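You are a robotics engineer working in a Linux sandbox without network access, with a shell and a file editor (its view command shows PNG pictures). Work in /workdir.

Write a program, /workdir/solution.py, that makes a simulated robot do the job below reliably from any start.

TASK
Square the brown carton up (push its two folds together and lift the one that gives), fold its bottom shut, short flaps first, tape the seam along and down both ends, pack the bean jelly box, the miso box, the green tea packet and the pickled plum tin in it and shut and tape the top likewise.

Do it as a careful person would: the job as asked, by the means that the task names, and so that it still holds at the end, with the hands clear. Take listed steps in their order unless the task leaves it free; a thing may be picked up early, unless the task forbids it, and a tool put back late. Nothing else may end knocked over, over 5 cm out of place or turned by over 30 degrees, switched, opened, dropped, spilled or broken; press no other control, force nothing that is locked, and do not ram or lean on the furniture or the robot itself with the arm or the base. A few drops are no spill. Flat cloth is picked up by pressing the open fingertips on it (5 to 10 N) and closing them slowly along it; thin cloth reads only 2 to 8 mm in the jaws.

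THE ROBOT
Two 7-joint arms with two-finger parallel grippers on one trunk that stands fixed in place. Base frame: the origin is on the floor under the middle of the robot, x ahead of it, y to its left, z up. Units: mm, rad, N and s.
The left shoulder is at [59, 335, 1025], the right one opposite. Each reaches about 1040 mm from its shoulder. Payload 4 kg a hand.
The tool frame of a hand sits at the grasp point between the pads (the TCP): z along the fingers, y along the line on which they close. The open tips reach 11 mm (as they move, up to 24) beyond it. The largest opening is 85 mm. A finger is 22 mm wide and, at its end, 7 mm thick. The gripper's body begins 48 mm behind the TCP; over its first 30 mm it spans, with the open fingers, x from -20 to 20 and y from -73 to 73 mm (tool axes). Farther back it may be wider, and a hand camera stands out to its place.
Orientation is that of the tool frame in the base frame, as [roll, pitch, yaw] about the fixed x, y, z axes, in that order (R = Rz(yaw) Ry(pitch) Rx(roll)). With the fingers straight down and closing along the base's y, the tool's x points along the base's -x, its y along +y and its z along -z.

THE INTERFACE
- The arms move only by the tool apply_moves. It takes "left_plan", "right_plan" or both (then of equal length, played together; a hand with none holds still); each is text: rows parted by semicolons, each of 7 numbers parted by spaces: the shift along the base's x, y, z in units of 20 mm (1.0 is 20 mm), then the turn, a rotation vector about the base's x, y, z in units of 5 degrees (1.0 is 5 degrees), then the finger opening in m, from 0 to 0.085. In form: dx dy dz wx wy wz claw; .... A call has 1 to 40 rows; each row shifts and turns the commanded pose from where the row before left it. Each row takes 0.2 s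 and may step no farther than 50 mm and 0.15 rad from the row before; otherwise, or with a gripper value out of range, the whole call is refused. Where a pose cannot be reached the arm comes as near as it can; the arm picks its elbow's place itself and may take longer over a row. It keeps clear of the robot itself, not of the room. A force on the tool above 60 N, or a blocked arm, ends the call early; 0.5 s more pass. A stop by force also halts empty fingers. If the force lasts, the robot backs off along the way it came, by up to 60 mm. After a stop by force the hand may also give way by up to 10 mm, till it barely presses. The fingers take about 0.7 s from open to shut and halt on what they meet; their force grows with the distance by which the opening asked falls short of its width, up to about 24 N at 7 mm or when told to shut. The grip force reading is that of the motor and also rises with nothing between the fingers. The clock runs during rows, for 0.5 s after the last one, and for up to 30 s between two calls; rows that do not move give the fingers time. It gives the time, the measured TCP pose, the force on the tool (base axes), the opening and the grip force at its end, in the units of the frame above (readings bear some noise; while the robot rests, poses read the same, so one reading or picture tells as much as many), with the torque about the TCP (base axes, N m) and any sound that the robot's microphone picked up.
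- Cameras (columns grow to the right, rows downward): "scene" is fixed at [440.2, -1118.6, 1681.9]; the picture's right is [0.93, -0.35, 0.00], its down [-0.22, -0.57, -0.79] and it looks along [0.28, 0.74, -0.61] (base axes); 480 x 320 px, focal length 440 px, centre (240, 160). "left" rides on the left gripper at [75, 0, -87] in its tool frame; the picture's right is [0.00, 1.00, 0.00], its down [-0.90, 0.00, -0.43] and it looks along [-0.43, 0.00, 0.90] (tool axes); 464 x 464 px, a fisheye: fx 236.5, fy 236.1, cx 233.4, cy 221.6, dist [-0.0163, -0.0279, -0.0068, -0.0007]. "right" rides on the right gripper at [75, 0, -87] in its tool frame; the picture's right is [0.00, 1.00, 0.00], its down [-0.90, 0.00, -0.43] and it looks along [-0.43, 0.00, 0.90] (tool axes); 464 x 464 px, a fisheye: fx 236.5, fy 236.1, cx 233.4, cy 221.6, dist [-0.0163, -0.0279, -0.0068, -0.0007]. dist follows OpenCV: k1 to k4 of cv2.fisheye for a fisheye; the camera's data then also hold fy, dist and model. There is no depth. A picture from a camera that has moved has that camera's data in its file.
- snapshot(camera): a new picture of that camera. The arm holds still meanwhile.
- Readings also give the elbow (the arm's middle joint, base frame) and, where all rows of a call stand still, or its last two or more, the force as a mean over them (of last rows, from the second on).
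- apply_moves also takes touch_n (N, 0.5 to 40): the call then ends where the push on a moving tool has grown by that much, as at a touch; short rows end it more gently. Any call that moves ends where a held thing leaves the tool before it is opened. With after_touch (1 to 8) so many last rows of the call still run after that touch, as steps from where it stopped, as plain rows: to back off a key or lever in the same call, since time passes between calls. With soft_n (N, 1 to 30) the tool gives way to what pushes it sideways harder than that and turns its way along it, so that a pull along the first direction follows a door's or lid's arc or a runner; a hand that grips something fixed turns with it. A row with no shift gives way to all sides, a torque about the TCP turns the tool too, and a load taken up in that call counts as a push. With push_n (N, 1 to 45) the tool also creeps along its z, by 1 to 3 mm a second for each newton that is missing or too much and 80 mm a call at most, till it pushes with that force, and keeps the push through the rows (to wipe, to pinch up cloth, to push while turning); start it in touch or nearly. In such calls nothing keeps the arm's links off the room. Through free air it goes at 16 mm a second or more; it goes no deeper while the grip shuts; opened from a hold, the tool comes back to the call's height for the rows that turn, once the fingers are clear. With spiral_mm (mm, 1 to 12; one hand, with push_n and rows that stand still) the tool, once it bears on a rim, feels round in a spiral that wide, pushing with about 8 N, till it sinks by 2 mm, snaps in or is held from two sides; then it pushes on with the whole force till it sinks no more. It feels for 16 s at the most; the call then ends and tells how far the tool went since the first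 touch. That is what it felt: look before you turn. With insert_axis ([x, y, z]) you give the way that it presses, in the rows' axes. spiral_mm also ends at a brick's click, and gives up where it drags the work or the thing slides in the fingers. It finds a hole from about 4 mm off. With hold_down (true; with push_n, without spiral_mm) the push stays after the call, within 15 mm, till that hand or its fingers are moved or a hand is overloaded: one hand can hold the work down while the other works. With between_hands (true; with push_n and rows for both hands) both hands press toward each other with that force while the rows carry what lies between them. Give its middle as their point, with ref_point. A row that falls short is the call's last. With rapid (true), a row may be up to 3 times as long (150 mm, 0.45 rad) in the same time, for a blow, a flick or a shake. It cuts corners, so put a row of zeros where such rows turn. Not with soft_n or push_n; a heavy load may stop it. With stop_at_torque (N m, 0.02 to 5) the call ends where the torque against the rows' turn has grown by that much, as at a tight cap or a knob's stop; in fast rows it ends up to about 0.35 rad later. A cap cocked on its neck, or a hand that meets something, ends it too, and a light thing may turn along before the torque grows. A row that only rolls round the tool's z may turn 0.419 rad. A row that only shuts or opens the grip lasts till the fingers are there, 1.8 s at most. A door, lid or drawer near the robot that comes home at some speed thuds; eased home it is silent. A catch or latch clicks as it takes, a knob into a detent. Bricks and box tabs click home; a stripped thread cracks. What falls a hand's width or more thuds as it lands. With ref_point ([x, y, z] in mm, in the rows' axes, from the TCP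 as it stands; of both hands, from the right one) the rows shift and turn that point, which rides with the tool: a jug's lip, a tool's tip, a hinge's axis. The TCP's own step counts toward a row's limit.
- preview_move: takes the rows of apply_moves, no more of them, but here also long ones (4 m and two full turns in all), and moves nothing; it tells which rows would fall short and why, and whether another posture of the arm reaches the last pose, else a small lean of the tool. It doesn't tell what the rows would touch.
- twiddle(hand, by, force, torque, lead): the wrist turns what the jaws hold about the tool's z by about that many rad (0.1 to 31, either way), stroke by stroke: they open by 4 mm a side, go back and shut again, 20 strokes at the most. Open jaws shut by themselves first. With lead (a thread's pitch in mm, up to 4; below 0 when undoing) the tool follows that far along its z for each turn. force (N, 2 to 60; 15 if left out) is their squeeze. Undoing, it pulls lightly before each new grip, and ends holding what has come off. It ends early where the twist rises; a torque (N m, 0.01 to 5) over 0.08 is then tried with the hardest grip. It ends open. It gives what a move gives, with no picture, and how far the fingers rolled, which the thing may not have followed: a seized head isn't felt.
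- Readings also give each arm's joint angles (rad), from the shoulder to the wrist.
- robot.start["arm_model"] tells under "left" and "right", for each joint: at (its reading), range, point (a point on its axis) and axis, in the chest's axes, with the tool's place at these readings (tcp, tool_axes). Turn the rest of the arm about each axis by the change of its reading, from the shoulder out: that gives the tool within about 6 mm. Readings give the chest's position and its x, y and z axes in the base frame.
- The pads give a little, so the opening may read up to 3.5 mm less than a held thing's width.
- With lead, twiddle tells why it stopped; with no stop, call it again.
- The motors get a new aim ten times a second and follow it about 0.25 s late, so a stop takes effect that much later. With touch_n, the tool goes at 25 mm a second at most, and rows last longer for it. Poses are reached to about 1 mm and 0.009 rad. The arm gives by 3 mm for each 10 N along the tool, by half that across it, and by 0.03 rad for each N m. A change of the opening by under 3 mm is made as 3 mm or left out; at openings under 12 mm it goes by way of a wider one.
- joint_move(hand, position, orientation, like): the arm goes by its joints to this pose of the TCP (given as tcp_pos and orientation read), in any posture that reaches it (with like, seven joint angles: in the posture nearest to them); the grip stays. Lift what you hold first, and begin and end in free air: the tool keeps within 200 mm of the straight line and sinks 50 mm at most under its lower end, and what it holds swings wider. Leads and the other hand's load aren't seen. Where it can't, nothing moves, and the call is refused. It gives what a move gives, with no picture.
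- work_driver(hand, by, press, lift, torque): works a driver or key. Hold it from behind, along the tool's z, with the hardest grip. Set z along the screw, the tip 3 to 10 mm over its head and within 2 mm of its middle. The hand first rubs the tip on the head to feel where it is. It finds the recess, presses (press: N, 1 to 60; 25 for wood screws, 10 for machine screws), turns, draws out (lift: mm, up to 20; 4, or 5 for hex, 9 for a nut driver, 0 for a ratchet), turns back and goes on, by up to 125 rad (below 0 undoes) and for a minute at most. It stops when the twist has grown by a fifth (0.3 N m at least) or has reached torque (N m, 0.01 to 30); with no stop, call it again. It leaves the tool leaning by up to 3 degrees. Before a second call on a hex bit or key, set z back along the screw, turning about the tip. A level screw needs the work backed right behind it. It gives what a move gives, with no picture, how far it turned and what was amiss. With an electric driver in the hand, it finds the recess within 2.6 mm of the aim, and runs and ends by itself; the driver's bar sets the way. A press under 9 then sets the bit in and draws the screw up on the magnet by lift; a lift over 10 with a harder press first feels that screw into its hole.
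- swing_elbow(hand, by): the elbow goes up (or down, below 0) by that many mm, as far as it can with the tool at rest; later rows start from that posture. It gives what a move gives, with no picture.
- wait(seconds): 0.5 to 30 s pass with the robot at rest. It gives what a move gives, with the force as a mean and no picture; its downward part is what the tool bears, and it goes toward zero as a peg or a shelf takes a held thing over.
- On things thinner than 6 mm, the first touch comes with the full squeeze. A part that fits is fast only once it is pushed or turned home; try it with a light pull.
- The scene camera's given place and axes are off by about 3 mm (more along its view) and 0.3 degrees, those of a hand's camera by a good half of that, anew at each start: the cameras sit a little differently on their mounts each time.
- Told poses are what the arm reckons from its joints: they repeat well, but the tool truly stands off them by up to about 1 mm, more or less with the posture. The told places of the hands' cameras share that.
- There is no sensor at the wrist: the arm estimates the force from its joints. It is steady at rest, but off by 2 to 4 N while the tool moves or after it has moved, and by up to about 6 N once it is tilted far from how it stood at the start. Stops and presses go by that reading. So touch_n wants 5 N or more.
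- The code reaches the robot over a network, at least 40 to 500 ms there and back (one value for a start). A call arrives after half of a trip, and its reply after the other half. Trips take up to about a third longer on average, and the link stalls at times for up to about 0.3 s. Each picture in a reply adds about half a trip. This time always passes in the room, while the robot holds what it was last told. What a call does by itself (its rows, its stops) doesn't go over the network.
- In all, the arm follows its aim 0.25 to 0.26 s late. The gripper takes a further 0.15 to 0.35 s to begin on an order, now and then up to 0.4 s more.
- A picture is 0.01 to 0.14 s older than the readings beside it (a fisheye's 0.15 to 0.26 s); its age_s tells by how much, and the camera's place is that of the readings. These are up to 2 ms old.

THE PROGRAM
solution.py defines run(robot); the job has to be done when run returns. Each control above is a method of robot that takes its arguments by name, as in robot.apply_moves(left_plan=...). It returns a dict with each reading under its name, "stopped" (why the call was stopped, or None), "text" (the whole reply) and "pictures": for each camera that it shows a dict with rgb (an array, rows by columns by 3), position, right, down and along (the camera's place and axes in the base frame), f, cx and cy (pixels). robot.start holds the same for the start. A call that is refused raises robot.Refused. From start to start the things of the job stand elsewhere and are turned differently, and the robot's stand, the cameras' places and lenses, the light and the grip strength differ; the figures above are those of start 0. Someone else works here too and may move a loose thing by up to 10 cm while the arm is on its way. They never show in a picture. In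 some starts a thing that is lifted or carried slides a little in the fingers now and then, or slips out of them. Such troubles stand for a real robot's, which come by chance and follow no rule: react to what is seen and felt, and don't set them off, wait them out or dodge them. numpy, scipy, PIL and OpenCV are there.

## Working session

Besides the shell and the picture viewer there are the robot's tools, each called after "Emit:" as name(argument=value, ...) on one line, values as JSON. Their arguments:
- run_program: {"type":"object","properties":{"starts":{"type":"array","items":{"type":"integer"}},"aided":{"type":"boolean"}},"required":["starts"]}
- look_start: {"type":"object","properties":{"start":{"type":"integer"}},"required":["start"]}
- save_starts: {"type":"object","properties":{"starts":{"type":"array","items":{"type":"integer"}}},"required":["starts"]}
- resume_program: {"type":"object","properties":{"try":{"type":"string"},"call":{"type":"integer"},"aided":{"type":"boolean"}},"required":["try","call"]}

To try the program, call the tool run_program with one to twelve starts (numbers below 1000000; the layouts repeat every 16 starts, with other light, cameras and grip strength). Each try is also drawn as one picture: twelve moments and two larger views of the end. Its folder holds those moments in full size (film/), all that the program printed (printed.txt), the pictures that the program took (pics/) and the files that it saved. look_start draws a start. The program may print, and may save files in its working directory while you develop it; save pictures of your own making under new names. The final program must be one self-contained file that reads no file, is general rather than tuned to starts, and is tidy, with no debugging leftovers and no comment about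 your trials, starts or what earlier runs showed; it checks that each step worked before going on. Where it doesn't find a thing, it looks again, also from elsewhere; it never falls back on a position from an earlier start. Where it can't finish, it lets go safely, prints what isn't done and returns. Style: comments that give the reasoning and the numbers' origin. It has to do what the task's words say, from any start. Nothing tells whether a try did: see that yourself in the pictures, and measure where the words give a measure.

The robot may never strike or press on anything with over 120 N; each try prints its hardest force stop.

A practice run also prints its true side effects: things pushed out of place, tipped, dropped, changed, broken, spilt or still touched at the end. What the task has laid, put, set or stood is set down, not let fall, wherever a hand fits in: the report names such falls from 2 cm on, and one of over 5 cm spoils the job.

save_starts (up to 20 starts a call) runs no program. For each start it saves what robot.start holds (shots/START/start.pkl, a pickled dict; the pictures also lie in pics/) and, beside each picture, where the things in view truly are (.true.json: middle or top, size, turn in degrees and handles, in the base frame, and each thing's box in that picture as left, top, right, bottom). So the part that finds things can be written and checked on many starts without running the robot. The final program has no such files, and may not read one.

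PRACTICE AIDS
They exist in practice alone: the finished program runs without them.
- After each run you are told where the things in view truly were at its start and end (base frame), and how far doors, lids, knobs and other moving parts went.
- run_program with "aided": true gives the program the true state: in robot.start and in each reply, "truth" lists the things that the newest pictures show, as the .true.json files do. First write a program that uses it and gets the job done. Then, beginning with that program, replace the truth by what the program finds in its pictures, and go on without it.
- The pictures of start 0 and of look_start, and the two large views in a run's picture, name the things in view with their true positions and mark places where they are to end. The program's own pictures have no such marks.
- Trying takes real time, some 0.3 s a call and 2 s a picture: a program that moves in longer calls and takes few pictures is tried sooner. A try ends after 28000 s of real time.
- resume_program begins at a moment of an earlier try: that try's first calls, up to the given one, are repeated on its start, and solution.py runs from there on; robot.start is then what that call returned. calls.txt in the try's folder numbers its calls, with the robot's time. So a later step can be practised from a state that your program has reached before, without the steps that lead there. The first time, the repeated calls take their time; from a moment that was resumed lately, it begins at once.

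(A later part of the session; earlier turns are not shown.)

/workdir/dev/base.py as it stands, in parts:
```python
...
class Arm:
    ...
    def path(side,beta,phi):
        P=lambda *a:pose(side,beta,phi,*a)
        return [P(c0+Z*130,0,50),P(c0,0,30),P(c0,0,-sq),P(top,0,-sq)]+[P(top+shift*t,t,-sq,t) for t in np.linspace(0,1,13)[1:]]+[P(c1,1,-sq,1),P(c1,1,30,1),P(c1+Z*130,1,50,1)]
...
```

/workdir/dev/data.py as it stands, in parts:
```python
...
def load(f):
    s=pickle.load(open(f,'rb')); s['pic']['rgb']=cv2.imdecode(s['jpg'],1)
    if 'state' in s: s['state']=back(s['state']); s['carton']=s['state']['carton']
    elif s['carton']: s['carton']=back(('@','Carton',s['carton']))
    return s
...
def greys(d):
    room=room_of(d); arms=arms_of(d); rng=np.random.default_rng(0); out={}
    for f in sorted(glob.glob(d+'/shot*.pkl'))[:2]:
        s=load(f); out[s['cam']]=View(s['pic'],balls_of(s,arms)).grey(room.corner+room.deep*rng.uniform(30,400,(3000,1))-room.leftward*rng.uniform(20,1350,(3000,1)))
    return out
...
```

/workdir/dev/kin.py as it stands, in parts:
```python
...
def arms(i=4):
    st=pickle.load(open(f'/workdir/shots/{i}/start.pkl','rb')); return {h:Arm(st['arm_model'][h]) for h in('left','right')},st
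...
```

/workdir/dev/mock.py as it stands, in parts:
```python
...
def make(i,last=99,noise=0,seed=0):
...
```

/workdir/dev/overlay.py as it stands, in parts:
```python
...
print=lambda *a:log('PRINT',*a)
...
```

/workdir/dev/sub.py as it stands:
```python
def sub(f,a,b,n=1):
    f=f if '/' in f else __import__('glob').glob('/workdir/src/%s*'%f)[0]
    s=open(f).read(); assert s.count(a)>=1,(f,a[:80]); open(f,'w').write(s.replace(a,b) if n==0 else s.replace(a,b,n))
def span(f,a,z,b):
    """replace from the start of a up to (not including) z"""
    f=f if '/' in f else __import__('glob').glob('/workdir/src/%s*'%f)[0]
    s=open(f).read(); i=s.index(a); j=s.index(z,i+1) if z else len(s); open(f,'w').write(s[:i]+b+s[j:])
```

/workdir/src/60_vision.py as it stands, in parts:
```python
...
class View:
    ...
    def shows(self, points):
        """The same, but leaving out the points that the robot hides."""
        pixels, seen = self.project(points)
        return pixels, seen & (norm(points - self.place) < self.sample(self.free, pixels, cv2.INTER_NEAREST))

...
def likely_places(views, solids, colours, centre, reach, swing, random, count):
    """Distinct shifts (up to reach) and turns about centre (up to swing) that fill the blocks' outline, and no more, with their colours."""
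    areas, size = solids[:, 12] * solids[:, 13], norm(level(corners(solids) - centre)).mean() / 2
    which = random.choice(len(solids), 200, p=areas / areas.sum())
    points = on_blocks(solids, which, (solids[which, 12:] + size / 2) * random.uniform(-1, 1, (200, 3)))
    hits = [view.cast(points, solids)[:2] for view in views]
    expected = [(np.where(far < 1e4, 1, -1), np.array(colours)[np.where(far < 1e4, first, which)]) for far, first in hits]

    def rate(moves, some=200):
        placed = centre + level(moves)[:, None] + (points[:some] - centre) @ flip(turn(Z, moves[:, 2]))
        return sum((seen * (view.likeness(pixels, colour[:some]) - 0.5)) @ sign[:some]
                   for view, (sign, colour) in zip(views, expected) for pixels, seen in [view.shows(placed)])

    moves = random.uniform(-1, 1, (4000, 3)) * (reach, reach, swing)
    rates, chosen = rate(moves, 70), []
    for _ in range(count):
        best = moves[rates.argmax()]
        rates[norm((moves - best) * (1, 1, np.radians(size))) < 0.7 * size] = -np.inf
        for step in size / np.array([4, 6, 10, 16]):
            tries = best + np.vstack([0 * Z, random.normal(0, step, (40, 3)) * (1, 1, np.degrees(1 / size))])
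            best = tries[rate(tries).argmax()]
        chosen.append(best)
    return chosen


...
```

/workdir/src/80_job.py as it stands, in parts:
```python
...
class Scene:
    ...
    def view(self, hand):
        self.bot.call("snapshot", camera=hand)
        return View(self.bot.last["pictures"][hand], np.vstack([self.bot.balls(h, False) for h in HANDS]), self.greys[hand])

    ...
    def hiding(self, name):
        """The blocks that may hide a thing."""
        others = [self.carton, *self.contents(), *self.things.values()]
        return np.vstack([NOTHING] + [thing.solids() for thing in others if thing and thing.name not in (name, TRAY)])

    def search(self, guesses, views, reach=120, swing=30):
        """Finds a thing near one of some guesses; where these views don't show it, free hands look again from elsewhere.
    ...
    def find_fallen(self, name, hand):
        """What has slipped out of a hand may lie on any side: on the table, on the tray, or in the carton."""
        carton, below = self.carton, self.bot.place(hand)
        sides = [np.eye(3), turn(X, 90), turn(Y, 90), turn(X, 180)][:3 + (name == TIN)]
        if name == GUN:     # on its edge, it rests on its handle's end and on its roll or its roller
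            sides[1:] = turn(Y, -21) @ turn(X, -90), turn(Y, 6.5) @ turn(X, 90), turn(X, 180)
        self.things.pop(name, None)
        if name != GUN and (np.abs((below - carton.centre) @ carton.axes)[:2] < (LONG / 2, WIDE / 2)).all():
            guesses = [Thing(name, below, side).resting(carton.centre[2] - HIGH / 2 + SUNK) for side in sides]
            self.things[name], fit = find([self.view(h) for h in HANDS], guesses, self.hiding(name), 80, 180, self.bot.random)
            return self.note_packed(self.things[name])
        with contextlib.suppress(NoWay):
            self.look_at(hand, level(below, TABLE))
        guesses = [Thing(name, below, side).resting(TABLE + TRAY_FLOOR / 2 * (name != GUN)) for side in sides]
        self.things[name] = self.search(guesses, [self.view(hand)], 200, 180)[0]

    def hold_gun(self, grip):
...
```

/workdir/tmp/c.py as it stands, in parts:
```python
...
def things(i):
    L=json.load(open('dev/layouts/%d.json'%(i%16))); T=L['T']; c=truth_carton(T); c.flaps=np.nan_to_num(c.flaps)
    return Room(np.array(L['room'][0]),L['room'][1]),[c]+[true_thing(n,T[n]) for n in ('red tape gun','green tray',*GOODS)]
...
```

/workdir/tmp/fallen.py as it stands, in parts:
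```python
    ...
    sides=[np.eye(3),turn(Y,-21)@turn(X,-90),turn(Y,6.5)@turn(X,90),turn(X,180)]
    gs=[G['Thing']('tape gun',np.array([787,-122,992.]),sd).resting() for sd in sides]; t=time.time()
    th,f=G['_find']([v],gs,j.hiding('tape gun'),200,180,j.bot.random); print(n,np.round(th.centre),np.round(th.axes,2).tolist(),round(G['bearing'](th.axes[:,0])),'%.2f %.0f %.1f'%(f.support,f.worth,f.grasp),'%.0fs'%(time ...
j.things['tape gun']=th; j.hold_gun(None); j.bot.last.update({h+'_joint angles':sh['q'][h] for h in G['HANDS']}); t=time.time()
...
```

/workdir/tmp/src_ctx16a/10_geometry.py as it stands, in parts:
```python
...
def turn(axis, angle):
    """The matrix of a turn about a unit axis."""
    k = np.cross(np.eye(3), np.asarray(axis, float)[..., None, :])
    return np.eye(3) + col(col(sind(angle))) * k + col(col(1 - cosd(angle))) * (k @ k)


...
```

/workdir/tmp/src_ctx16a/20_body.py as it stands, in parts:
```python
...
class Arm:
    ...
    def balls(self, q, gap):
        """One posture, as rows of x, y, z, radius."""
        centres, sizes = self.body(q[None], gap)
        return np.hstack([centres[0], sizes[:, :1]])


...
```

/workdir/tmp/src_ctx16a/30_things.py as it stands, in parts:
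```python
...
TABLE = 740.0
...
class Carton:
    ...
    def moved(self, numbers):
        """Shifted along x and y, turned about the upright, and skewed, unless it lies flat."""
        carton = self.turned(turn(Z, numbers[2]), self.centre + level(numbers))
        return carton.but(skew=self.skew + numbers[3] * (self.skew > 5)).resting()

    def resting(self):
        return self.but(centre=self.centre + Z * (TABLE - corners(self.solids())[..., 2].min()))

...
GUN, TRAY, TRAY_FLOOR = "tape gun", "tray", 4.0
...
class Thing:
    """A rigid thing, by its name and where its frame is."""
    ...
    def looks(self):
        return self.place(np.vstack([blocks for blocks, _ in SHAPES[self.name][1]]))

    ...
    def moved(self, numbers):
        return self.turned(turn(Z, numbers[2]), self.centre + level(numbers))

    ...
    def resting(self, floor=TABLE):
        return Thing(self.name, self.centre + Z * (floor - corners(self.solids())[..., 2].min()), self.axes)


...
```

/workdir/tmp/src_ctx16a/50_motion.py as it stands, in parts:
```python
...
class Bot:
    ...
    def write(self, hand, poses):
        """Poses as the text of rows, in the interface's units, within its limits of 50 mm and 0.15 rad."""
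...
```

```bash
cd /workdir && cat src/30_things.py
```

```text
# ---------------------------------------------------------------------------------------
# The things of the job. Their sizes are the makers' and were checked in pictures.
# ---------------------------------------------------------------------------------------

TABLE = 740.0
LONG, WIDE, HIGH, FLAP, CARD = 220.0, 150.0, 101.0, 76.0, 3.2   # the carton, inside; its flaps; its card
SUNK = 4.0      # the short flaps' creases lie this much lower, so that the long flaps shut over them
SLOT = 3.0      # what is cut away at each side of a flap


class Carton:
    """Its axes run along the long walls, across them, and toward the end whose flaps are flaps[1].

    Walls 0 to 3 face -across, +along, +across and -along. skew is the angle between a long
    and a short wall (2 when flat, 90 when square); a flap is at 0 when open and 90 when shut.
    """

    name, colours = "carton", ["card"] * 12

    def __init__(self, centre, axes, skew, flaps=None):
        self.centre, self.axes, self.skew = centre, axes, skew
        self.flaps = np.zeros((2, 4)) if flaps is None else flaps

    def but(self, **changes):
        other = copy.copy(self)
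        other.__dict__.update(changes)
        return other

    def folded(self, walls, angle):
        """With the upper flaps of these walls at that angle."""
        flaps = self.flaps.copy()
        flaps[1, walls] = angle
        return self.but(flaps=flaps)

    def wall(self, i):
        """The middle of a wall's inner face, its outward direction, and half its length and height."""
        along, across, _ = self.axes.T
        sign = 1 if i in (1, 2) else -1
        if i % 2:
            out = along * sind(self.skew) + across * cosd(self.skew)
            return self.centre + sign * along * LONG / 2, sign * out, WIDE / 2, HIGH / 2 - SUNK
        short = across * sind(self.skew) - along * cosd(self.skew)
        return self.centre + sign * short * WIDE / 2, sign * across, LONG / 2, HIGH / 2

    def flap(self, i, end=1):
        """The middle of a flap's crease, the direction to its tip, and the way its outer face looks."""
        middle, out, _, height = self.wall(i)
        up, angle = self.axes[:, 2] * (2 * end - 1), self.flaps[end, i]
        return middle + up * height, up * cosd(angle) - out * sind(angle), out * cosd(angle) + up * sind(angle)

    def on_flap(self, i, radius, shift):
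        """A point on an upper flap's outer face, radius from its crease, and the way into that face."""
        crease, tip, out = self.flap(i)
        return crease + col(radius) * tip + CARD * out + shift, -out

    def solids(self):
        """For each wall: the wall, its flaps[0] and its flaps[1]."""
        plates = []
        for i in range(4):
            middle, out, length, height = self.wall(i)
            plates.append(solid(middle + out * CARD / 2, frame(out, self.axes[:, 2]), (length, height, CARD / 2)))
            for end in (0, 1):
                crease, tip, out = self.flap(i, end)
                plates.append(solid(crease + tip * FLAP / 2 + out * CARD / 2, frame(out, tip),
                                    (length - SLOT, FLAP / 2, CARD / 2)))
        return np.vstack(plates)

    looks = solids

    def moved(self, numbers):
        """Shifted along x and y, turned about the upright, and skewed, unless it lies flat."""
        carton = self.turned(turn(Z, numbers[2]), self.centre + level(numbers))
        return carton.but(skew=self.skew + numbers[3] * (self.skew > 5)).resting()

    def resting(self):
        return self.but(centre=self.centre + Z * (TABLE - corners(self.solids())[..., 2].min()))

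    def turned(self, spin, centre):
        return self.but(centre=centre, axes=spin @ self.axes)

    def facing(self, yaw):
        """The same standing carton, named so that flaps[1] are the upper ones and along is nearest to yaw."""
        along, across, up = self.axes.T
        flaps, skew = self.flaps, self.skew
        if up[2] < 0:
            across, up, flaps, skew = -across, -up, flaps[::-1, [2, 1, 0, 3]], 180 - skew
        if along @ heading(yaw) < 0:
            along, across, flaps = -along, -across, flaps[:, [2, 3, 0, 1]]
        return Carton(self.centre, np.column_stack([along, across, up]), skew, flaps)


def block(size, centre=(0, 0, 0), yaw=0):
    return solid(np.array(centre, float), turn(Z, yaw), np.array(size, float) / 2)


def drum(diameter, height, centre=(0, 0, 0), count=4):
    """An upright cylinder, as so many crossed blocks."""
    return np.vstack([block((diameter, diameter * np.tan(np.pi / 2 / count), height), centre, k * 180 / count) for k in range(count)])


GUN, TRAY, TRAY_FLOOR = "tape gun", "tray", 4.0
JELLY, MISO, TEA, TIN = GOODS = ("bean jelly box", "miso box", "green tea packet", "pickled plum tin")

# The tape gun's frame: x from the handle to the head, z up as it lies on its side, 29 mm above the table.
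GUN_HEIGHT, HANDLE_Y = 29.0, -18.0
ROLL, ROLL_RADIUS = np.array([38.0, 9.0, 0.0]), 54.0
ROLLER, ROLLER_RADIUS = np.array([142.0, -50.5, 0.0]), 12.0
HANDLE = block((130, 22, 34), (-88, HANDLE_Y, 0))
GUN_BALLS = np.array(
    [(x, HANDLE_Y, 0, 17, 15) for x in (-138, -108, -78)]
    + [(*(ROLL + heading(a) * (ROLL_RADIUS - 14))[:2], z, 14, 6) for a in range(0, 360, 40) for z in (-15, 15)]
    + [(*ROLLER[:2], z, 0, 4) for z in (-22, 0, 22)]
    + [(x, y, z, r, 2) for x, y, r in ((128, -27, 0), (105, -30, 8)) for z in (-22, 22)], float)

# For each thing: the blocks that it fills, and, with their colours, those by which it is known in pictures.
SHAPES = {name: (block(size), [(block(size), colour)]) for name, size, colour in (
    (JELLY, (110, 38, 28), "purple"), (MISO, (70, 52, 40), "orange"), (TEA, (75, 48, 36), "deep green"))}
SHAPES[TIN] = drum(52, 43), [(drum(52, 10, (0, 0, 16.5), 7), "red")]    # its lid; the rest is a mirror
SHAPES[TRAY] = block((200, 240, 14)), [(block((194, 234, 12)), "green")]
SHAPES[GUN] = (np.vstack([HANDLE, drum(2 * ROLL_RADIUS, 58, ROLL), block((76, 44, 58), (118, -40, 0), -10)]),
               [(HANDLE, "red"), (drum(74, 49, ROLL, 7), "red")]
               + [(block((18, 19, 48), ROLL + heading(a) * (ROLL_RADIUS - 9), a), "orange") for a in range(0, 360, 20)])


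class Thing:
    """A rigid thing, by its name and where its frame is."""

    def __init__(self, name, centre, axes):
        self.name, self.centre, self.axes = name, centre, axes
        self.colours = [colour for blocks, colour in SHAPES[name][1] for _ in blocks]

    def place(self, blocks, grow=0.0):
        """Its blocks in the room, grown by what its place may be off; upward by less, as its height is known."""
        axes = self.axes @ blocks[:, 3:12].reshape(-1, 3, 3)
        return np.hstack([self.centre + blocks[:, :3] @ self.axes.T, axes.reshape(-1, 9),
                          blocks[:, 12:] + grow - max(grow - 3, 0) * np.abs(axes[:, 2])])

    def solids(self, grow=0.0):
        return self.place(SHAPES[self.name][0], grow)

    def looks(self):
        return self.place(np.vstack([blocks for blocks, _ in SHAPES[self.name][1]]))

    def turned(self, spin, centre):
        return Thing(self.name, centre, spin @ self.axes)

    def moved(self, numbers):
        return self.turned(turn(Z, numbers[2]), self.centre + level(numbers))

    def outline(self):
        """Its length, width and height as it lies, and the bearing of its length."""
        size = 2 * SHAPES[self.name][0][0, 12:] if self.name != TIN else np.array([52.0, 52.0, 43.0])
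        upright = np.abs(self.axes[2]).argmax()
        length, width = sorted({0, 1, 2} - {upright}, key=lambda axis: -size[axis])
        return size[[length, width, upright]], bearing(self.axes[:, length])

    def resting(self, floor=TABLE):
        return Thing(self.name, self.centre + Z * (floor - corners(self.solids())[..., 2].min()), self.axes)


def near(one, other, mm=8, degrees=4):
    return norm(one.centre - other.centre) < mm and np.degrees(norm(rotvec(one.axes @ other.axes.T))) < degrees


class Room:
    """The table by its front left corner, where it meets the side wall, and the way into its depth."""

    def __init__(self, corner, yaw):
        self.corner, self.yaw = level(corner, TABLE), yaw
        self.deep, self.leftward = heading(yaw), heading(yaw + 90)
        at = lambda depth, left, z: self.corner + self.deep * depth + self.leftward * left + Z * z
        self.table = block((1000, 2000, 200), at(500, -1000, -100), yaw)
        self.rest = np.vstack([
            block((5000, 400, 3000), at(0, 190, 0), yaw),           # the wall, taken 10 mm nearer
            block((560, 2000, 640), at(720, -1000, 0), yaw),        # the instruction card and all behind it
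            block((400, 4000, 3000), at(880, -1000, 0), yaw),       # the back wall
            block((1200, 400, 3000), at(400, -1700, 0), yaw),       # the furniture beyond the table's right end
            block((4000, 4000, 400), (0, 0, 1900)),                 # nothing is known of what is higher up
            block((170, 380, 80), at(385, -230, 0), yaw),           # the cloth behind the tray
            block((400, 440, 1000), (-230, 0, TABLE + 500)),        # the robot's trunk, between its arms
            block((320, 910, 200), (0, 0, TABLE - 100)),            # the robot's stand and its arms' feet
            block((100, 110, 640), (59, 332, TABLE)), block((100, 110, 640), (59, -332, TABLE))])

    def depth(self, points):
        return (points - self.corner) @ self.deep
```

```bash
cd /workdir && nproc && (timeout 900 python3 dev/mock.py 0,3,10 > tmp/mockrun.txt 2>&1 &) ; cat > tmp/fallen2.py <<'E'
import sys,pickle; sys.path.insert(0,'/workdir/dev')
from mock import *
import cv2
G,r=make(4,1); j=G['Job'](r); k,s,st=pickle.load(open('runs/078_start612/state51.pkl','rb')); G['restore'](j,s); turn,X,Y,Z=G['turn'],G['X'],G['Y'],G['Z']
ims=[]
for n in(390,392,394):
    sh=pickle.load(open(f'runs/078_start612/shot{n}.pkl','rb')); pic=dict(sh['pic'],rgb=cv2.imdecode(sh['jpg'],1))
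    v=G['View'](pic,np.vstack([j.bot.arms[h].balls(sh['q'][h],sh['gap'][h]) for h in G['HANDS']]),j.greys['right'])
    im=cv2.resize(np.ascontiguousarray(pic['rgb'][...,::-1]),None,fx=2,fy=2)
    for sd,yaw,c in ((turn(Y,-21)@turn(X,-90),112,(0,255,0)),):
        g=G['Thing']('tape gun',np.array([821,-38,992.]),turn(Z,yaw)@sd).resting()
        f=G['Fit']([v],lambda n:g.moved(n).looks(),g.colours,(0,0,0,0),(8,8,5,3),j.hiding('tape gun'),j.bot.random)
        print(n,g.centre,f.numbers,f.support,f.worth,f.grasp)
        w,l,d=G['block_edges'](g.looks(),4); p,seen=v.shows(G['on_blocks'](g.looks(),w,l))
        for q in p[seen]: cv2.circle(im,(int(2*q[0]+.5),int(2*q[1]+.5)),0,c,-1)
    ims.append(im)
cv2.imwrite('tmp/m.png',np.hstack(ims[:2]))
E
python3 tmp/fallen2.py
```

```text
2
390 [821.  -38.  793.2] [-1.2 -2.2 -0.8  0.4] 0.7082752819604186 17.872735996456324 1.2089987832277627
392 [821.  -38.  793.2] [-1.  -8.2 -1.8 -0.1] 0.6846666755598456 27.81866723583012 3.383681004646066
394 [821.  -38.  793.2] [ -5.5 -13.1  -2.8   0.6] 0.7353371790019037 28.63489356111232 1.2854887870002925
```

View /workdir/tmp/m.png

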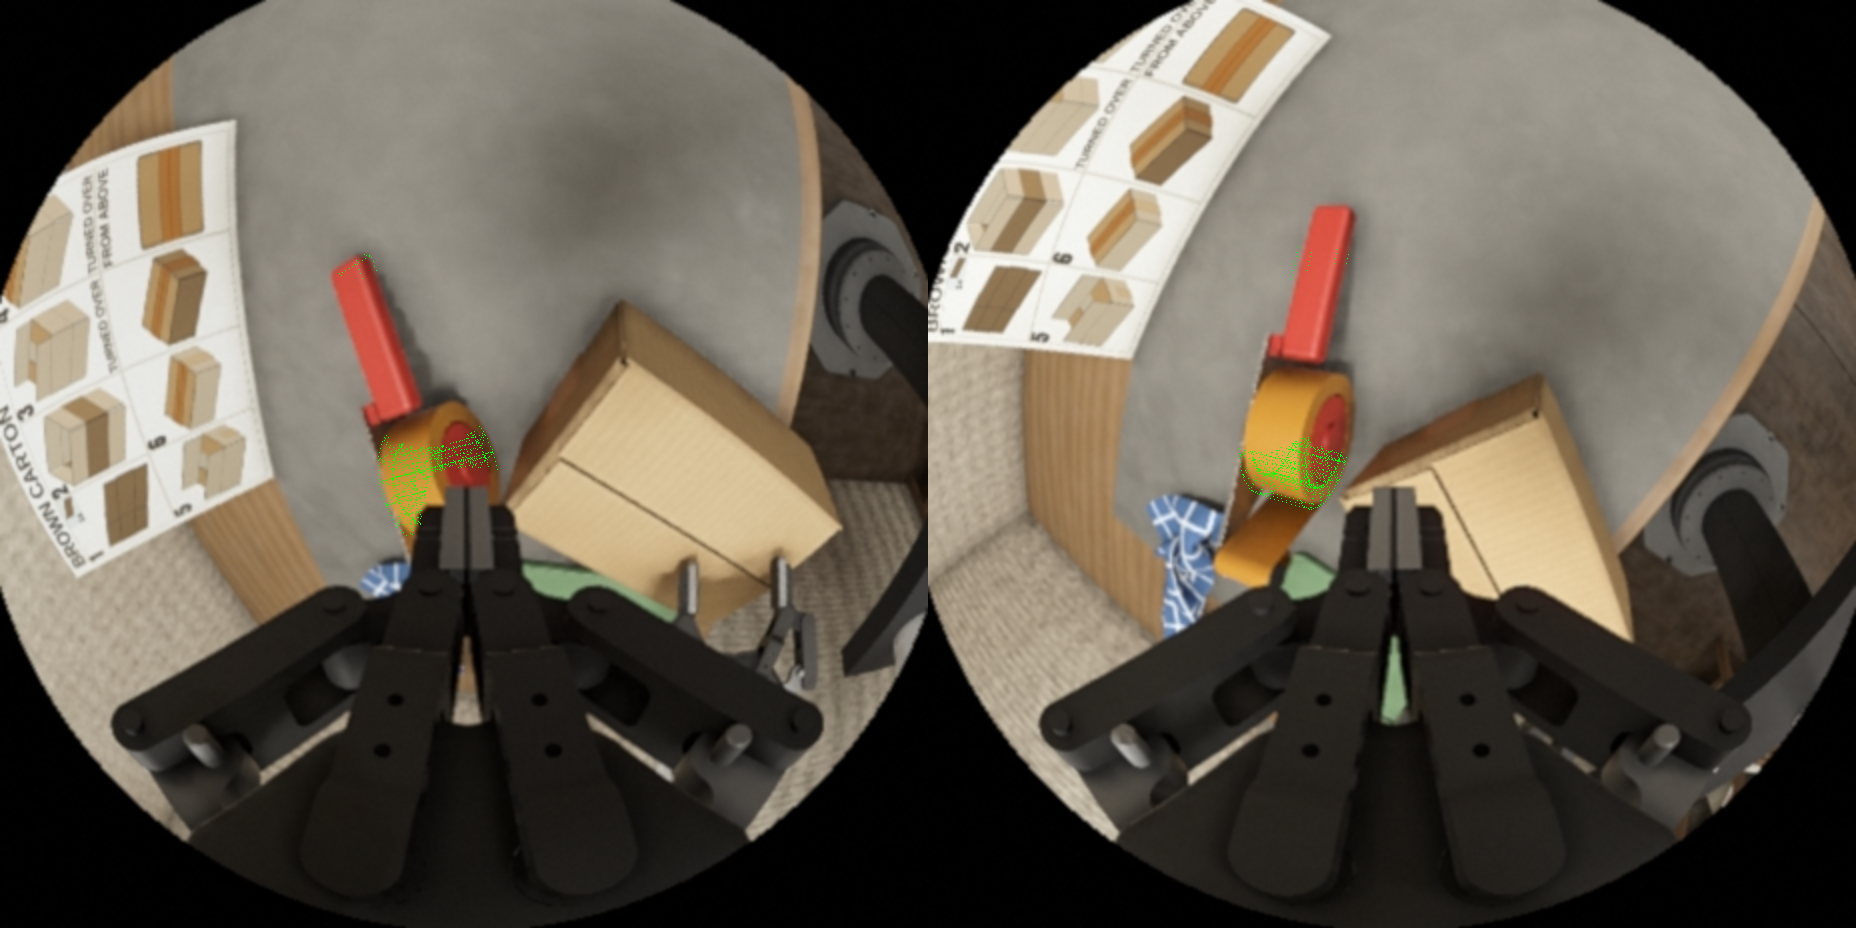

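```bash
cd /workdir && sed -i "s/G\['restore'\](j,s); turn/G['restore'](j,s); j.hold_gun(None); turn/" tmp/fallen.py tmp/fallen2.py && python3 tmp/fallen2.py; python3 tmp/fallen.py; cat src/70_plans.py | sed -n '/^def plan_gun(/,/^def plan_tape/p'
```

```text
390 [821.  -38.  793.2] [-0.4 -0.5  1.8  0.7] 0.6093276965114511 49.227894422068786 8.251229555884892
392 [821.  -38.  793.2] [-0.4 -1.4 -0.9 -0. ] 0.48752383402303173 44.892004630353 9.665182352105814
394 [821.  -38.  793.2] [-3.  -7.4 -2.2  0.5] 0.5332720989700094 52.405338309451736 10.499737086088784
390 [794.  30. 793.] [[0.32, 0.12, 0.94], [-0.88, -0.34, 0.34], [0.36, -0.93, 0.0]] -70 0.65 34 1.6 2s
392 [788.  16. 825.] [[0.31, 0.03, -0.95], [-0.95, -0.11, -0.31], [-0.11, 0.99, 0.0]] -72 0.38 20 3.9 2s
394 [792.  27. 793.] [[0.31, 0.12, 0.94], [-0.88, -0.34, 0.33], [0.36, -0.93, 0.0]] -71 0.49 43 2.1 2s
def plan_gun(plan, gun, grip, solids, gap=50):
    """Down to the gun as it lies and up with it; or, backward, putting it down."""
    pose, rearward = at_gun(gun, grip, gap), plan.some(0, 60)
    # If the gun has slid in the fingers, their tips may reach the table first.
    pose = pose + Z * max(0, touch(level(pose.place, TABLE + 3.5), pose.tool, 22, -Z).place[2] - pose.place[2])
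    plan.cost = {"right": rearward / 300}
    high = pose + Z * col(plan.some(120, 160)) - gun.axes[:, 0] * col(rearward)
    plan.add("start", solids, right=high)
    plan.add("hover", solids, right=pose.back(30) + Z * 35)
    plan.add("on", solids, right=pose)
    plan.add("up", solids, right=pose + Z * 25)
    plan.add("up", solids, right=high)


def plan_gun_slide(plan, gun, goal, solids):
    """The right hand, held flat for reach, takes the gun by its handle's end and slides it to goal."""
    grip = gun_grip(plan.some(28, 60), plan.some(-135, -100))
    before, after = (np.vstack([solids, thing.solids()]) for thing in (gun, goal))
    plan.add("start", before, right=at_gun(gun, grip, 50).back(50) + Z * 75)
    plan.add("hover", before, right=at_gun(gun, grip, 50).back(30) + Z * 35)
    plan.add("on", before, right=at_gun(gun, grip, 50))
    plan.add("slide", solids, right=at_gun(goal, grip, 50))
    plan.add("leave", after, right=at_gun(goal, grip, 50).back(30) + Z * 15)
    plan.add("leave", after, right=at_gun(goal, grip, 50).back(50) + Z * 75)
    plan.result = goal


def plan_gun_fetch(plan, gun, home, solids):
    """A gun that has fallen is drawn over the table toward its home, as far as one grip allows.

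    On its edge it is taken by its roll, and tipped till it sinks onto its side as the fingers
    leave it. With the wrong side up it is taken by its handle, and stood on its edge for a start.
    """
    lengthwise, roll, facing = unit(level(gun.axes[:, 0])), gun.centre + gun.axes @ ROLL, gun.axes[2, 2]
    slant, turned, drawn = plan.some(35, 125), np.minimum(plan.some(0, 1.4), 1), np.minimum(plan.some(0, 1.4), 1)
    tool = frame(lengthwise * col(cosd(slant)) - Z * col(sind(slant)), np.cross(Z, lengthwise) * col(plan.any(-1, 1)))
    pose = Pose(gun.centre + apply(gun.axes, vec(plan.some(-135, -55), HANDLE_Y, 0)), tool, 50)
    rim, tip = gun.axes[:, 1] * ROLL_RADIUS, 86 * (facing < 0)
    if abs(facing) < 0.5:
        pose, rim, tip = Pose(roll + Z * 25, tool, 85), -gun.axes[:, 2] * GUN_HEIGHT, 60
    yaw, way = wrap(bearing(home.axes[:, 0]) - bearing(lengthwise)) * turned, level(home.centre - gun.centre) * col(drawn)
    plan.cost = {"right": (1 - turned) * np.abs(wrap(bearing(home.axes[:, 0]) - bearing(lengthwise))) / 200 + (1 - drawn) / 2}

    before = np.vstack([solids, gun.solids()])
    plan.add("start", before, right=pose.back(50) + Z * 75)
    plan.add("hover", before, right=pose.back(30) + Z * 35)
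    plan.add("on", before, right=pose)
    pivot = level(roll + rim, TABLE)
    for t, angle in [(t, 0) for t in np.linspace(0, 1, 7)[1:]] + [(1, tip * t) for t in np.linspace(0, 1, 5)[1:]]:
        tipped, spin = turn(unit(np.cross(Z, rim)), angle), turn(Z, yaw * t)
        move = lambda p: p.carried(tipped, pivot, pivot).carried(spin, gun.centre, gun.centre + way * t)
        plan.add("slide", solids, right=move(pose))
        body = move(Pose(gun.centre, gun.axes, 0))
        free = distance(body.place[:, None] + GUN_BALLS[:, :3] @ flip(body.tool), solids[1:]) - GUN_BALLS[:, 3]
        plan.cost["right"] += np.maximum(20 - free.min(1), 0) / 50
    plan.add("leave", solids, right=move(pose).back(70))
    plan.add("leave", solids, right=move(pose).back(70) + Z * 110)


TAB = 46.0      # how far the tape runs down each end: nearly half its height
LANDING = 14.0  # how far in from the edge the roller comes down on the top


def plan_tape(plan, carton, grip, holding, solids):Traceback (most recent call last):
  File "/workdir/tmp/fallen.py", line 12, in <module>
    p=G['best_plan'](j.bot,'fetch',[(G['plan_gun_fetch'],th,j.gun_taken,j.around(without=['tape gun']))]); print(G['LOG'][-2:],[round(float(d[p.best['right']]),2) for d in p.draws],p.cost['right'][p.best['right']],time.time()-t)
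  File "sol", line 2590, in best_plan
  File "sol", line 704, in best_plan
NoWay: no way to fetch
```

```bash
cd /workdir && python3 - <<'E'
import sys; sys.path.insert(0,'dev')
from sub import *
sub('60','''    moves = random.uniform(-1, 1, (4000, 3)) * (reach, reach, swing)
''','''    moves = random.uniform(-1, 1, (int(np.clip(reach ** 2 * swing / 300, 4000, 24000)), 3)) * (reach, reach, swing)
''')
E
python3 - <<'E'
import re
s=open('/workdir/tmp/fallen.py').read()
s=s.replace("    th,f=G['_find']","    for rep in range(4): th,f=G['_find']")
open('/workdir/tmp/fallen.py','w').write(s)
E
python3 tmp/fallen.py; cat tmp/mockrun.txt
```

```text
390 [793.  30. 793.] [[0.32, 0.12, 0.94], [-0.88, -0.34, 0.34], [0.36, -0.93, 0.0]] -70 0.66 35 1.6 5s
390 [790.  31. 793.] [[0.37, 0.14, 0.92], [-0.86, -0.33, 0.4], [0.36, -0.93, 0.0]] -67 0.67 35 1.7 9s
390 [798.  39. 793.] [[0.16, 0.06, 0.99], [-0.92, -0.35, 0.17], [0.36, -0.93, 0.0]] -80 0.41 10 0.5 13s
390 [794.  29. 793.] [[0.3, 0.12, 0.95], [-0.88, -0.34, 0.32], [0.36, -0.93, 0.0]] -71 0.60 29 1.5 19s
392 [788.  16. 825.] [[0.31, 0.04, -0.95], [-0.94, -0.11, -0.31], [-0.11, 0.99, 0.0]] -72 0.38 19 3.8 5s
392 [794.  30. 793.] [[0.32, 0.12, 0.94], [-0.88, -0.34, 0.34], [0.36, -0.93, 0.0]] -70 0.46 36 4.8 12s
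392 [794.  31. 793.] [[0.32, 0.12, 0.94], [-0.88, -0.34, 0.34], [0.36, -0.93, 0.0]] -70 0.46 36 4.8 15s
392 [794.  30. 793.] [[0.32, 0.12, 0.94], [-0.88, -0.34, 0.34], [0.36, -0.93, 0.0]] -70 0.46 35 4.6 19s
394 [792.  27. 793.] [[0.31, 0.12, 0.94], [-0.88, -0.34, 0.33], [0.36, -0.93, 0.0]] -71 0.48 41 2.0 3s
394 [782.   0. 825.] [[0.26, 0.03, -0.96], [-0.96, -0.11, -0.27], [-0.11, 0.99, 0.0]] -75 0.33 14 1.8 7s
394 [792.  26. 793.] [[0.31, 0.12, 0.94], [-0.88, -0.34, 0.33], [0.36, -0.93, 0.0]] -71 0.49 41 2.1 11s
394 [792.  26. 793.] [[0.3, 0.12, 0.95], [-0.88, -0.34, 0.32], [0.36, -0.93, 0.0]] -71 0.49 41 2.0 15s
 0 spot [ 611. -116.  740.] -42.0  | == END call 318 t=843 {'rip': 82, 'snap': 2} (67s)
 3 spot [ 366.7 -573.   740. ] -21.0 SLID | == END call 319 t=844 {'rip': 82, 'snap': 2} (70s)Traceback (most recent call last):
  File "/workdir/tmp/fallen.py", line 12, in <module>
    p=G['best_plan'](j.bot,'fetch',[(G['plan_gun_fetch'],th,j.gun_taken,j.around(without=['tape gun']))]); print(G['LOG'][-2:],[round(float(d[p.best['right']]),2) for d in p.draws],p.cost['right'][p.best['right']],time.time()-t)
  File "sol", line 2590, in best_plan
  File "sol", line 704, in best_plan
NoWay: no way to fetch
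```

```bash
cd /workdir && python3 - <<'E'
import sys; sys.path.insert(0,'dev')
from sub import *
sub('60','''(int(np.clip(reach ** 2 * swing / 300, 4000, 24000)), 3)''','(4000, 3)')
sub('80','''        guesses = [Thing(name, below, side).resting(TABLE + TRAY_FLOOR / 2 * (name != GUN)) for side in sides]
        self.things[name] = self.search(guesses, [self.view(hand)], 200, 180)[0]
''','''        # A tall thing's outline changes as it turns, so each side is tried four ways round.
        guesses = [Thing(name, below, turn(Z, yaw) @ side).resting(TABLE + TRAY_FLOOR / 2 * (name != GUN))
                   for side in sides for yaw in range(0, 360, 90)]
        self.things[name] = self.search(guesses, [self.view(hand)], 200, 50)[0]
''')
E
sed -i "s/np.array(\[787,-122,992.\]),sd).resting() for sd in sides\]/np.array([787,-122,992.]),turn(G['Z'],yw)@sd).resting() for sd in sides for yw in (0,90,180,270)]/; s/200,180,j.bot/200,50,j.bot/; s/for rep in range(4)/for rep in range(2)/" tmp/fallen.py; python3 tmp/fallen.py; cat tmp/mockrun.txt
```

```text
390 [820. -38. 793.] [[-0.38, -0.15, -0.91], [0.85, 0.33, -0.41], [0.36, -0.93, 0.0]] 114 0.61 51 7.7 6s
390 [820. -38. 793.] [[-0.38, -0.15, -0.91], [0.85, 0.33, -0.41], [0.36, -0.93, 0.0]] 114 0.62 51 7.3 13s
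392 [821. -39. 793.] [[-0.34, -0.13, -0.93], [0.87, 0.33, -0.36], [0.36, -0.93, 0.0]] 111 0.50 47 9.9 8s
392 [821. -39. 793.] [[-0.33, -0.13, -0.93], [0.87, 0.33, -0.36], [0.36, -0.93, 0.0]] 111 0.51 49 10.1 15s
394 [818. -45. 793.] [[-0.31, -0.12, -0.94], [0.88, 0.34, -0.34], [0.36, -0.93, 0.0]] 110 0.53 52 10.5 6s
394 [818. -45. 793.] [[-0.32, -0.12, -0.94], [0.88, 0.34, -0.34], [0.36, -0.93, 0.0]] 110 0.54 54 10.5 12s
 0 spot [ 611. -116.  740.] -42.0  | == END call 318 t=843 {'rip': 82, 'snap': 2} (67s)
 3 spot [ 366.7 -573.   740. ] -21.0 SLID | == END call 319 t=844 {'rip': 82, 'snap': 2} (70s)
10 spot [607.2 221.9 740. ] -30.0 7:tape=0.53 SLID SLID SLID | == END call 328 t=864 {'rip': 82, 'snap': 2} (75s)Traceback (most recent call last):
  File "/workdir/tmp/fallen.py", line 12, in <module>
    p=G['best_plan'](j.bot,'fetch',[(G['plan_gun_fetch'],th,j.gun_taken,j.around(without=['tape gun']))]); print(G['LOG'][-2:],[round(float(d[p.best['right']]),2) for d in p.draws],p.cost['right'][p.best['right']],time.time()-t)
  File "sol", line 2592, in best_plan
  File "sol", line 704, in best_plan
NoWay: no way to fetch
```

```bash
cd /workdir && cat src/40_planner.py
```

```text
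# ---------------------------------------------------------------------------------------
# Planning. A score of 1 means that every ball has the room it wants, 0 that one touches.
# ---------------------------------------------------------------------------------------

GOOD, PASSABLE = 0.7, 0.3


def fittest(score):
    """Which candidates pass; if hardly any do, those that come nearest, so that better ones can be bred from them."""
    return np.argsort(-score, kind="stable")[:max(12, (score > 0.05).sum())]


class Plan:
    """Many candidate ways for one or both hands through the same stages, of which one is chosen.

    fill(plan, *arguments) draws the free choices and adds the stages. Given a parent, the
    choices are drawn near to those of its best candidates.
    """

    def __init__(self, fill, arguments, random, count, parent=None, spread=0.0):
        self.random, self.count, self.parent, self.spread = random, count, parent, spread
        self.draws, self.stages, self.solids, self.ways, self.cost = [], [], [], {}, {}
        self.other = {}     # from which pose on a resting arm will be where (as balls), if not where it is
        self.busy = ()      # hands that are at work already, and so must go on from their present posture
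        self.through = ()   # hands whose wrist has to pass through straight, which it does with the elbow well out
        self.correction = np.eye(3), 0 * Z, 0 * Z
        self.score, self.merit, self.best, self.joints, self.elite = -99.0, -99.0, {}, {}, []
        fill(self, *arguments)

    def some(self, low, high):
        draw = self.random.uniform(0, 1, self.count)
        if self.parent:
            bred = np.resize(self.parent.draws[len(self.draws)][self.parent.elite], self.count)
            draw = np.clip(bred + self.random.normal(0, self.spread, self.count) * (np.arange(self.count) > 1), 0, 0.999)
        self.draws.append(draw)
        return low + (high - low) * draw

    def any(self, *choices):
        return np.array(choices)[self.some(0, len(choices)).astype(int)]

    def add(self, stage, solids, **poses):
        """Appends a pose for each hand (one left out stays), with poses between for the checks."""
        full = lambda a, *shape: np.broadcast_to(a, (self.count, *shape))
        poses = {h: Pose(full(p.place, 3), full(p.tool, 3, 3), p.gap, full(p.press, 3)) for h, p in poses.items()}
        poses = {**{h: way[-1] for h, way in self.ways.items()}, **poses}
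        lines = {h: between((way[-1].place, way[-1].tool), (poses[h].place, poses[h].tool), 32, 0.3)
                 for h, way in self.ways.items()}
        parts = max([n for n, _ in lines.values()], default=1)
        for k in range(1, parts + 1):
            for hand, pose in poses.items():
                self.ways.setdefault(hand, []).append(Pose(*lines[hand][1](k / parts), pose.gap) if k < parts else pose)
            self.stages.append(stage if k == parts else None)
            self.solids.append(solids)

    def poses(self, *stages):
        """The chosen poses of these stages, for each hand."""
        return {h: [Pose(p.place[self.best[h]] + p.press[self.best[h]], p.tool[self.best[h]], p.gap).carried(*self.correction)
                    for p, stage in zip(way, self.stages) if stage in stages] for h, way in self.ways.items()}

    def follow(self, planned, seen):
        """Moves the plan with a thing that isn't quite where it was planned for. Tells whether that will do."""
        self.correction = seen.axes @ planned.axes.T, planned.centre, level(seen.centre, planned.centre[2])
        return near(planned, seen)

    def outcome(self):
        spin, start, end = self.correction
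        return self.result.turned(spin, end + spin @ (self.result.centre - start))

    def placed(self, arm, hand, k, which):
        """The hand's balls at the kth pose of some candidates: centres, radius and room."""
        pose, balls = self.ways[hand][k], arm.hand(self.ways[hand][k].gap)
        return pose.place[which, None] + balls[:, :3] @ flip(pose.tool[which]), balls[:, 3], balls[:, 4]

    def shortlist(self, arm, hand, now, still):
        """One hand's best (bonus, score, candidate, postures); still is the resting arm's balls, if any."""
        def room(k, centres, radius, wanted):
            free = np.hstack([distance(centres[:, part], self.solids[k], (radius + wanted)[part].max())
                              for part in np.array_split(np.arange(len(radius)), 1 + len(radius) // 30)])
            balls = [still] + [balls for first, balls in self.other.items() if first <= k]
            if balls[-1] is not None:
                free = np.minimum(free, distance_to_balls(centres, balls[-1]) - 8)
            return ((free - radius) / wanted).min(1)

        way, cost = self.ways[hand], self.cost.get(hand, 0) + np.zeros(self.count)
        score = np.minimum(1, np.min([arm.stretch(p.place + p.press, p.tool) for p in way], 0))
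        top = fittest(score)
        if score.max() < -1.5:
            return []
        for k in range(len(way)):
            score[top] = np.minimum(score[top], room(k, *self.placed(arm, hand, k, top)))
            top = top[fittest(score[top])]
        top = top[np.argsort(cost[top] - score[top])[:40]]

        # Postures for the first pose: from the present one, and from seeds all over the joints' ranges.
        seeds = 1 if hand in self.busy else max(20, 120 // len(top))
        which = np.repeat(top, seeds)
        q = self.random.uniform(arm.low, arm.high, (len(which), 7))
        q[:, 0], q[:, 1], q[:, 3] = q[:, 0] * 0.6, np.abs(q[:, 1]) * 0.7, np.abs(q[:, 3])
        for k in range(min(seeds, 5)):
            q[k::seeds] = now + self.random.normal(0, 0.15 * k, (len(top), 7))
        if self.parent and seeds > 1:
            q[5::seeds] = self.parent.joints[hand][0]
        q = wrap(arm.track(q, way[0].place[which], way[0].tool[which], 22, 1e-3)[0], 2 * np.pi)
        score, path = score[which], np.zeros((len(which), 0, 7))
        for k, pose in enumerate(way):
            q, error, points = arm.track(q, pose.place[which], pose.tool[which], 3)
            links = arm.links(points)
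            own = norm(links[:, :3, None] - self.placed(arm, hand, k, which)[0][:, None, ::3]).min((1, 2))
            score = np.min([score, 2 - error / 2, arm.ease(q, k and hand in self.through), (own - 75) / 40,
                            arm.spare(points, pose.place[which]) / 2, room(k, links, LINKS[:, 3], LINKS[:, 4])], 0)
            if not k and hand not in self.busy:     # what joint_move has to get to
                score = np.minimum(score, (arm.elbow_rise(points) - 20) / 40)
            if not k and hand in self.through:      # else the elbow swings inward, against the trunk
                score = np.minimum(score, (arm.elbow_swing(points) - 5) / 20)
            alive = fittest(score)
            q, which, score, path = q[alive], which[alive], score[alive], np.hstack([path, q[:, None]])[alive]
        # An elbow that is high and on its own side leaves the most freedom for the steps to come.
        elbow = (points[alive, 3] - arm.shoulder) @ vec(0, 0.4 * SIDE[hand], 1)
        if hand in self.through:
            elbow = 3 * np.minimum(SIDE[hand] * (arm.forward(path[:, 0])[2][:, 3] - arm.shoulder)[:, 1], 260)
        travel = np.abs(path[:, 0] - now).max(1) + 2 * (path[:, 0, 5] * now[5] < 0)     # a wrist that flips swings wide
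        bonus = elbow / 2000 - cost[which] - 0.05 * travel
        chosen = []
        for i in np.argsort(-score - bonus):
            if len(chosen) < 60 and sum(c[2] == which[i] for c in chosen) < 2:
                chosen.append((bonus[i], score[i], which[i], path[i]))
        return chosen

    def choose(self, bot):
        hands = list(self.ways)
        still = bot.balls(OTHER[hands[0]]) if len(hands) == 1 else None
        lists = []
        for hand in hands:
            lists.append(self.shortlist(bot.arms[hand], hand, bot.joints(hand), still))
            if not lists[-1]:
                return self
        bodies = {}

        def body(hand, entry):
            if id(entry) not in bodies:
                bodies[id(entry)] = [bot.arms[hand].body(q[None], pose.gap) for q, pose in zip(entry[3], self.ways[hand])]
            return bodies[id(entry)]

        def apart(a, b):
            # The robot itself refuses to bring its two arms nearer than about 8 mm.
            return min(((cdist(p[0], q[0]) - s[:, :1] - t[:, 0] - 8) / np.maximum(s[:, 1:], t[:, 1])).min()
                       for (p, s), (q, t) in zip(body(hands[0], a), body(hands[1], b)))

        # Sets in the order of their own merit, till none can be among the best in spite of the room between the arms.
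        ranking = []
        for entries in sorted(itertools.product(*lists), key=lambda es: -min(e[1] for e in es) - np.mean([e[0] for e in es]))[:900]:
            bonus, score = np.mean([e[0] for e in entries]), min(e[1] for e in entries)
            if len(ranking) > 5 and score + bonus <= ranking[5][0]:
                break
            score = min(score, apart(*entries)) if len(hands) == 2 else score
            ranking = sorted(ranking + [(score + bonus, score, entries)], key=lambda r: -r[0])[:6]
        self.merit, self.score, entries = ranking[0]
        self.best, self.joints = ({h: e[i] for h, e in zip(hands, entries)} for i in (2, 3))
        self.elite = [e[2] for _, _, entries in ranking for e in entries]
        return self


def best_plan(bot, what, options, enough=GOOD):
    """The plan of the first of these options, each (fill, arguments...), that is good; or else the best."""
    best = None
    for fill, *arguments in options:
        plan = Plan(fill, arguments, bot.random, 500).choose(bot)
        for spread, hopeless in ((0.25, -5), (0.18, -2), (0.12, -0.8), (0.1, 0), (0.06, 0.15)):
            if hopeless < plan.score < enough + spread:
                plan = max(plan, Plan(fill, arguments, bot.random, 150, plan, spread).choose(bot), key=lambda p: p.merit)
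        if best is None or plan.score > best.score:
            best = plan
        if plan.score >= enough:
            break
    if best is None or best.score < PASSABLE:
        raise NoWay("no way to " + what)
    return best


def clear_of(plan, other, fill, *arguments):
    """A plan for one hand, with the other arm taken to be these balls rather than where it is."""
    plan.other[0] = other
    fill(plan, *arguments)


def plan_aside(plan, hand, pose, solids):
    """A pose some way off."""
    shift = vec(plan.some(-150, 100), SIDE[hand] * plan.some(0, 250), plan.some(0, 150))
    plan.cost = {hand: norm(shift) / 1000}
    plan.add("aside", solids, **{hand: pose + shift})


def find_route(arm, start, goal, gap, solids, other, seed):
    """Postures from start to goal between which the joints can turn evenly, clear of everything."""
    def clearance(q):
        centres, sizes = arm.body(q, gap)
        free = np.minimum(distance(centres, solids, 100), distance_to_balls(centres, other)) - sizes[:, 0]
        own = norm(centres[:, :3, None] - centres[:, None, len(LINKS)::3]).min((1, 2)) - 75
        place, _, points, _ = arm.forward(q)
        return np.column_stack([free[:, :len(LINKS)].min(1), free[:, len(LINKS):].min(1), own,
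                                arm.elbow_rise(points) - 10, 15 * arm.spare(points, place)])

    random, ends = np.random.default_rng(seed), clearance(np.array([start, goal]))
    centres, sizes = arm.body(goal[None], gap)
    if (distance_to_balls(centres, other) - sizes[:, 0]).min() < 8:
        return None     # the other arm has to go first
    if len(arm.load) and start[5] * goal[5] < 0:
        # With a load, joint_move seldom takes a wrist through straight. Rows do, if it bends in the elbow's plane.
        for k in range(300):
            passage = np.tile((start + goal) / 2 + random.normal(0, 0.1 + k / 500, 7), (18, 1))
            passage[:, 4], passage[:, 5] = 0, np.sign(start[5]) * np.linspace(BENT, -BENT, 18)
            if clearance(passage).min() > 40 and arm.ease(passage, True).min() >= 1 and passage[0, 3] > 0.9:
                legs = [find_route(arm, a, b, gap, solids, other, seed) for a, b in ((start, passage[0]), (passage[-1], goal))]
                return legs[0] + legs[1] if all(legs) else None
        return None

    def advance(a, b):
        """The last free posture on the way from a to b."""
        q = np.linspace(a, b, int(np.abs(b - a).max() / 0.05) + 2)
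        # 30 mm all round, but near either end no more than there is at that end.
        wanted = np.minimum(30, np.min([room - 4 + 25 * col(norm(q - end)) for room, end in zip(ends, (start, goal))], 0))
        blocked = np.flatnonzero((clearance(q) < wanted).any(1))
        return q[max(blocked[0] - 2, 0)] if len(blocked) else b

    # Two trees of free ways grow from both ends till they meet; a branch is a list of postures.
    trees = [[start]], [[goal]]
    low, high = np.maximum(arm.low + 0.15, (-9, 0.15, -9, 0.5, -9, -9, -9)), arm.high - 0.15
    for k in range(1200):
        target, branches = np.clip((start, goal)[k % 2] + random.normal(0, min(k / 40, 1), 7) * random.uniform(), low, high), {}
        if len(arm.load):
            target[5] = np.copysign(max(abs(target[5]), BENT), start[5])
        for side in (k % 2, 1 - k % 2):
            nearest = min(trees[side], key=lambda branch: norm(branch[-1] - target))
            reached, wanted = advance(nearest[-1], target), target
            branches[side], target = nearest + [reached], reached
            trees[side].append(branches[side])
        if reached is wanted:
            route, short = branches[0] + branches[1][::-1], [start]
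            while len(route) > 1:
                skip = next((i for i in range(len(route) - 1, 1, -1) if advance(route[0], route[i]) is route[i]), 1)
                route = route[skip:]
                short.append(route[0])
            return short
    return None
```

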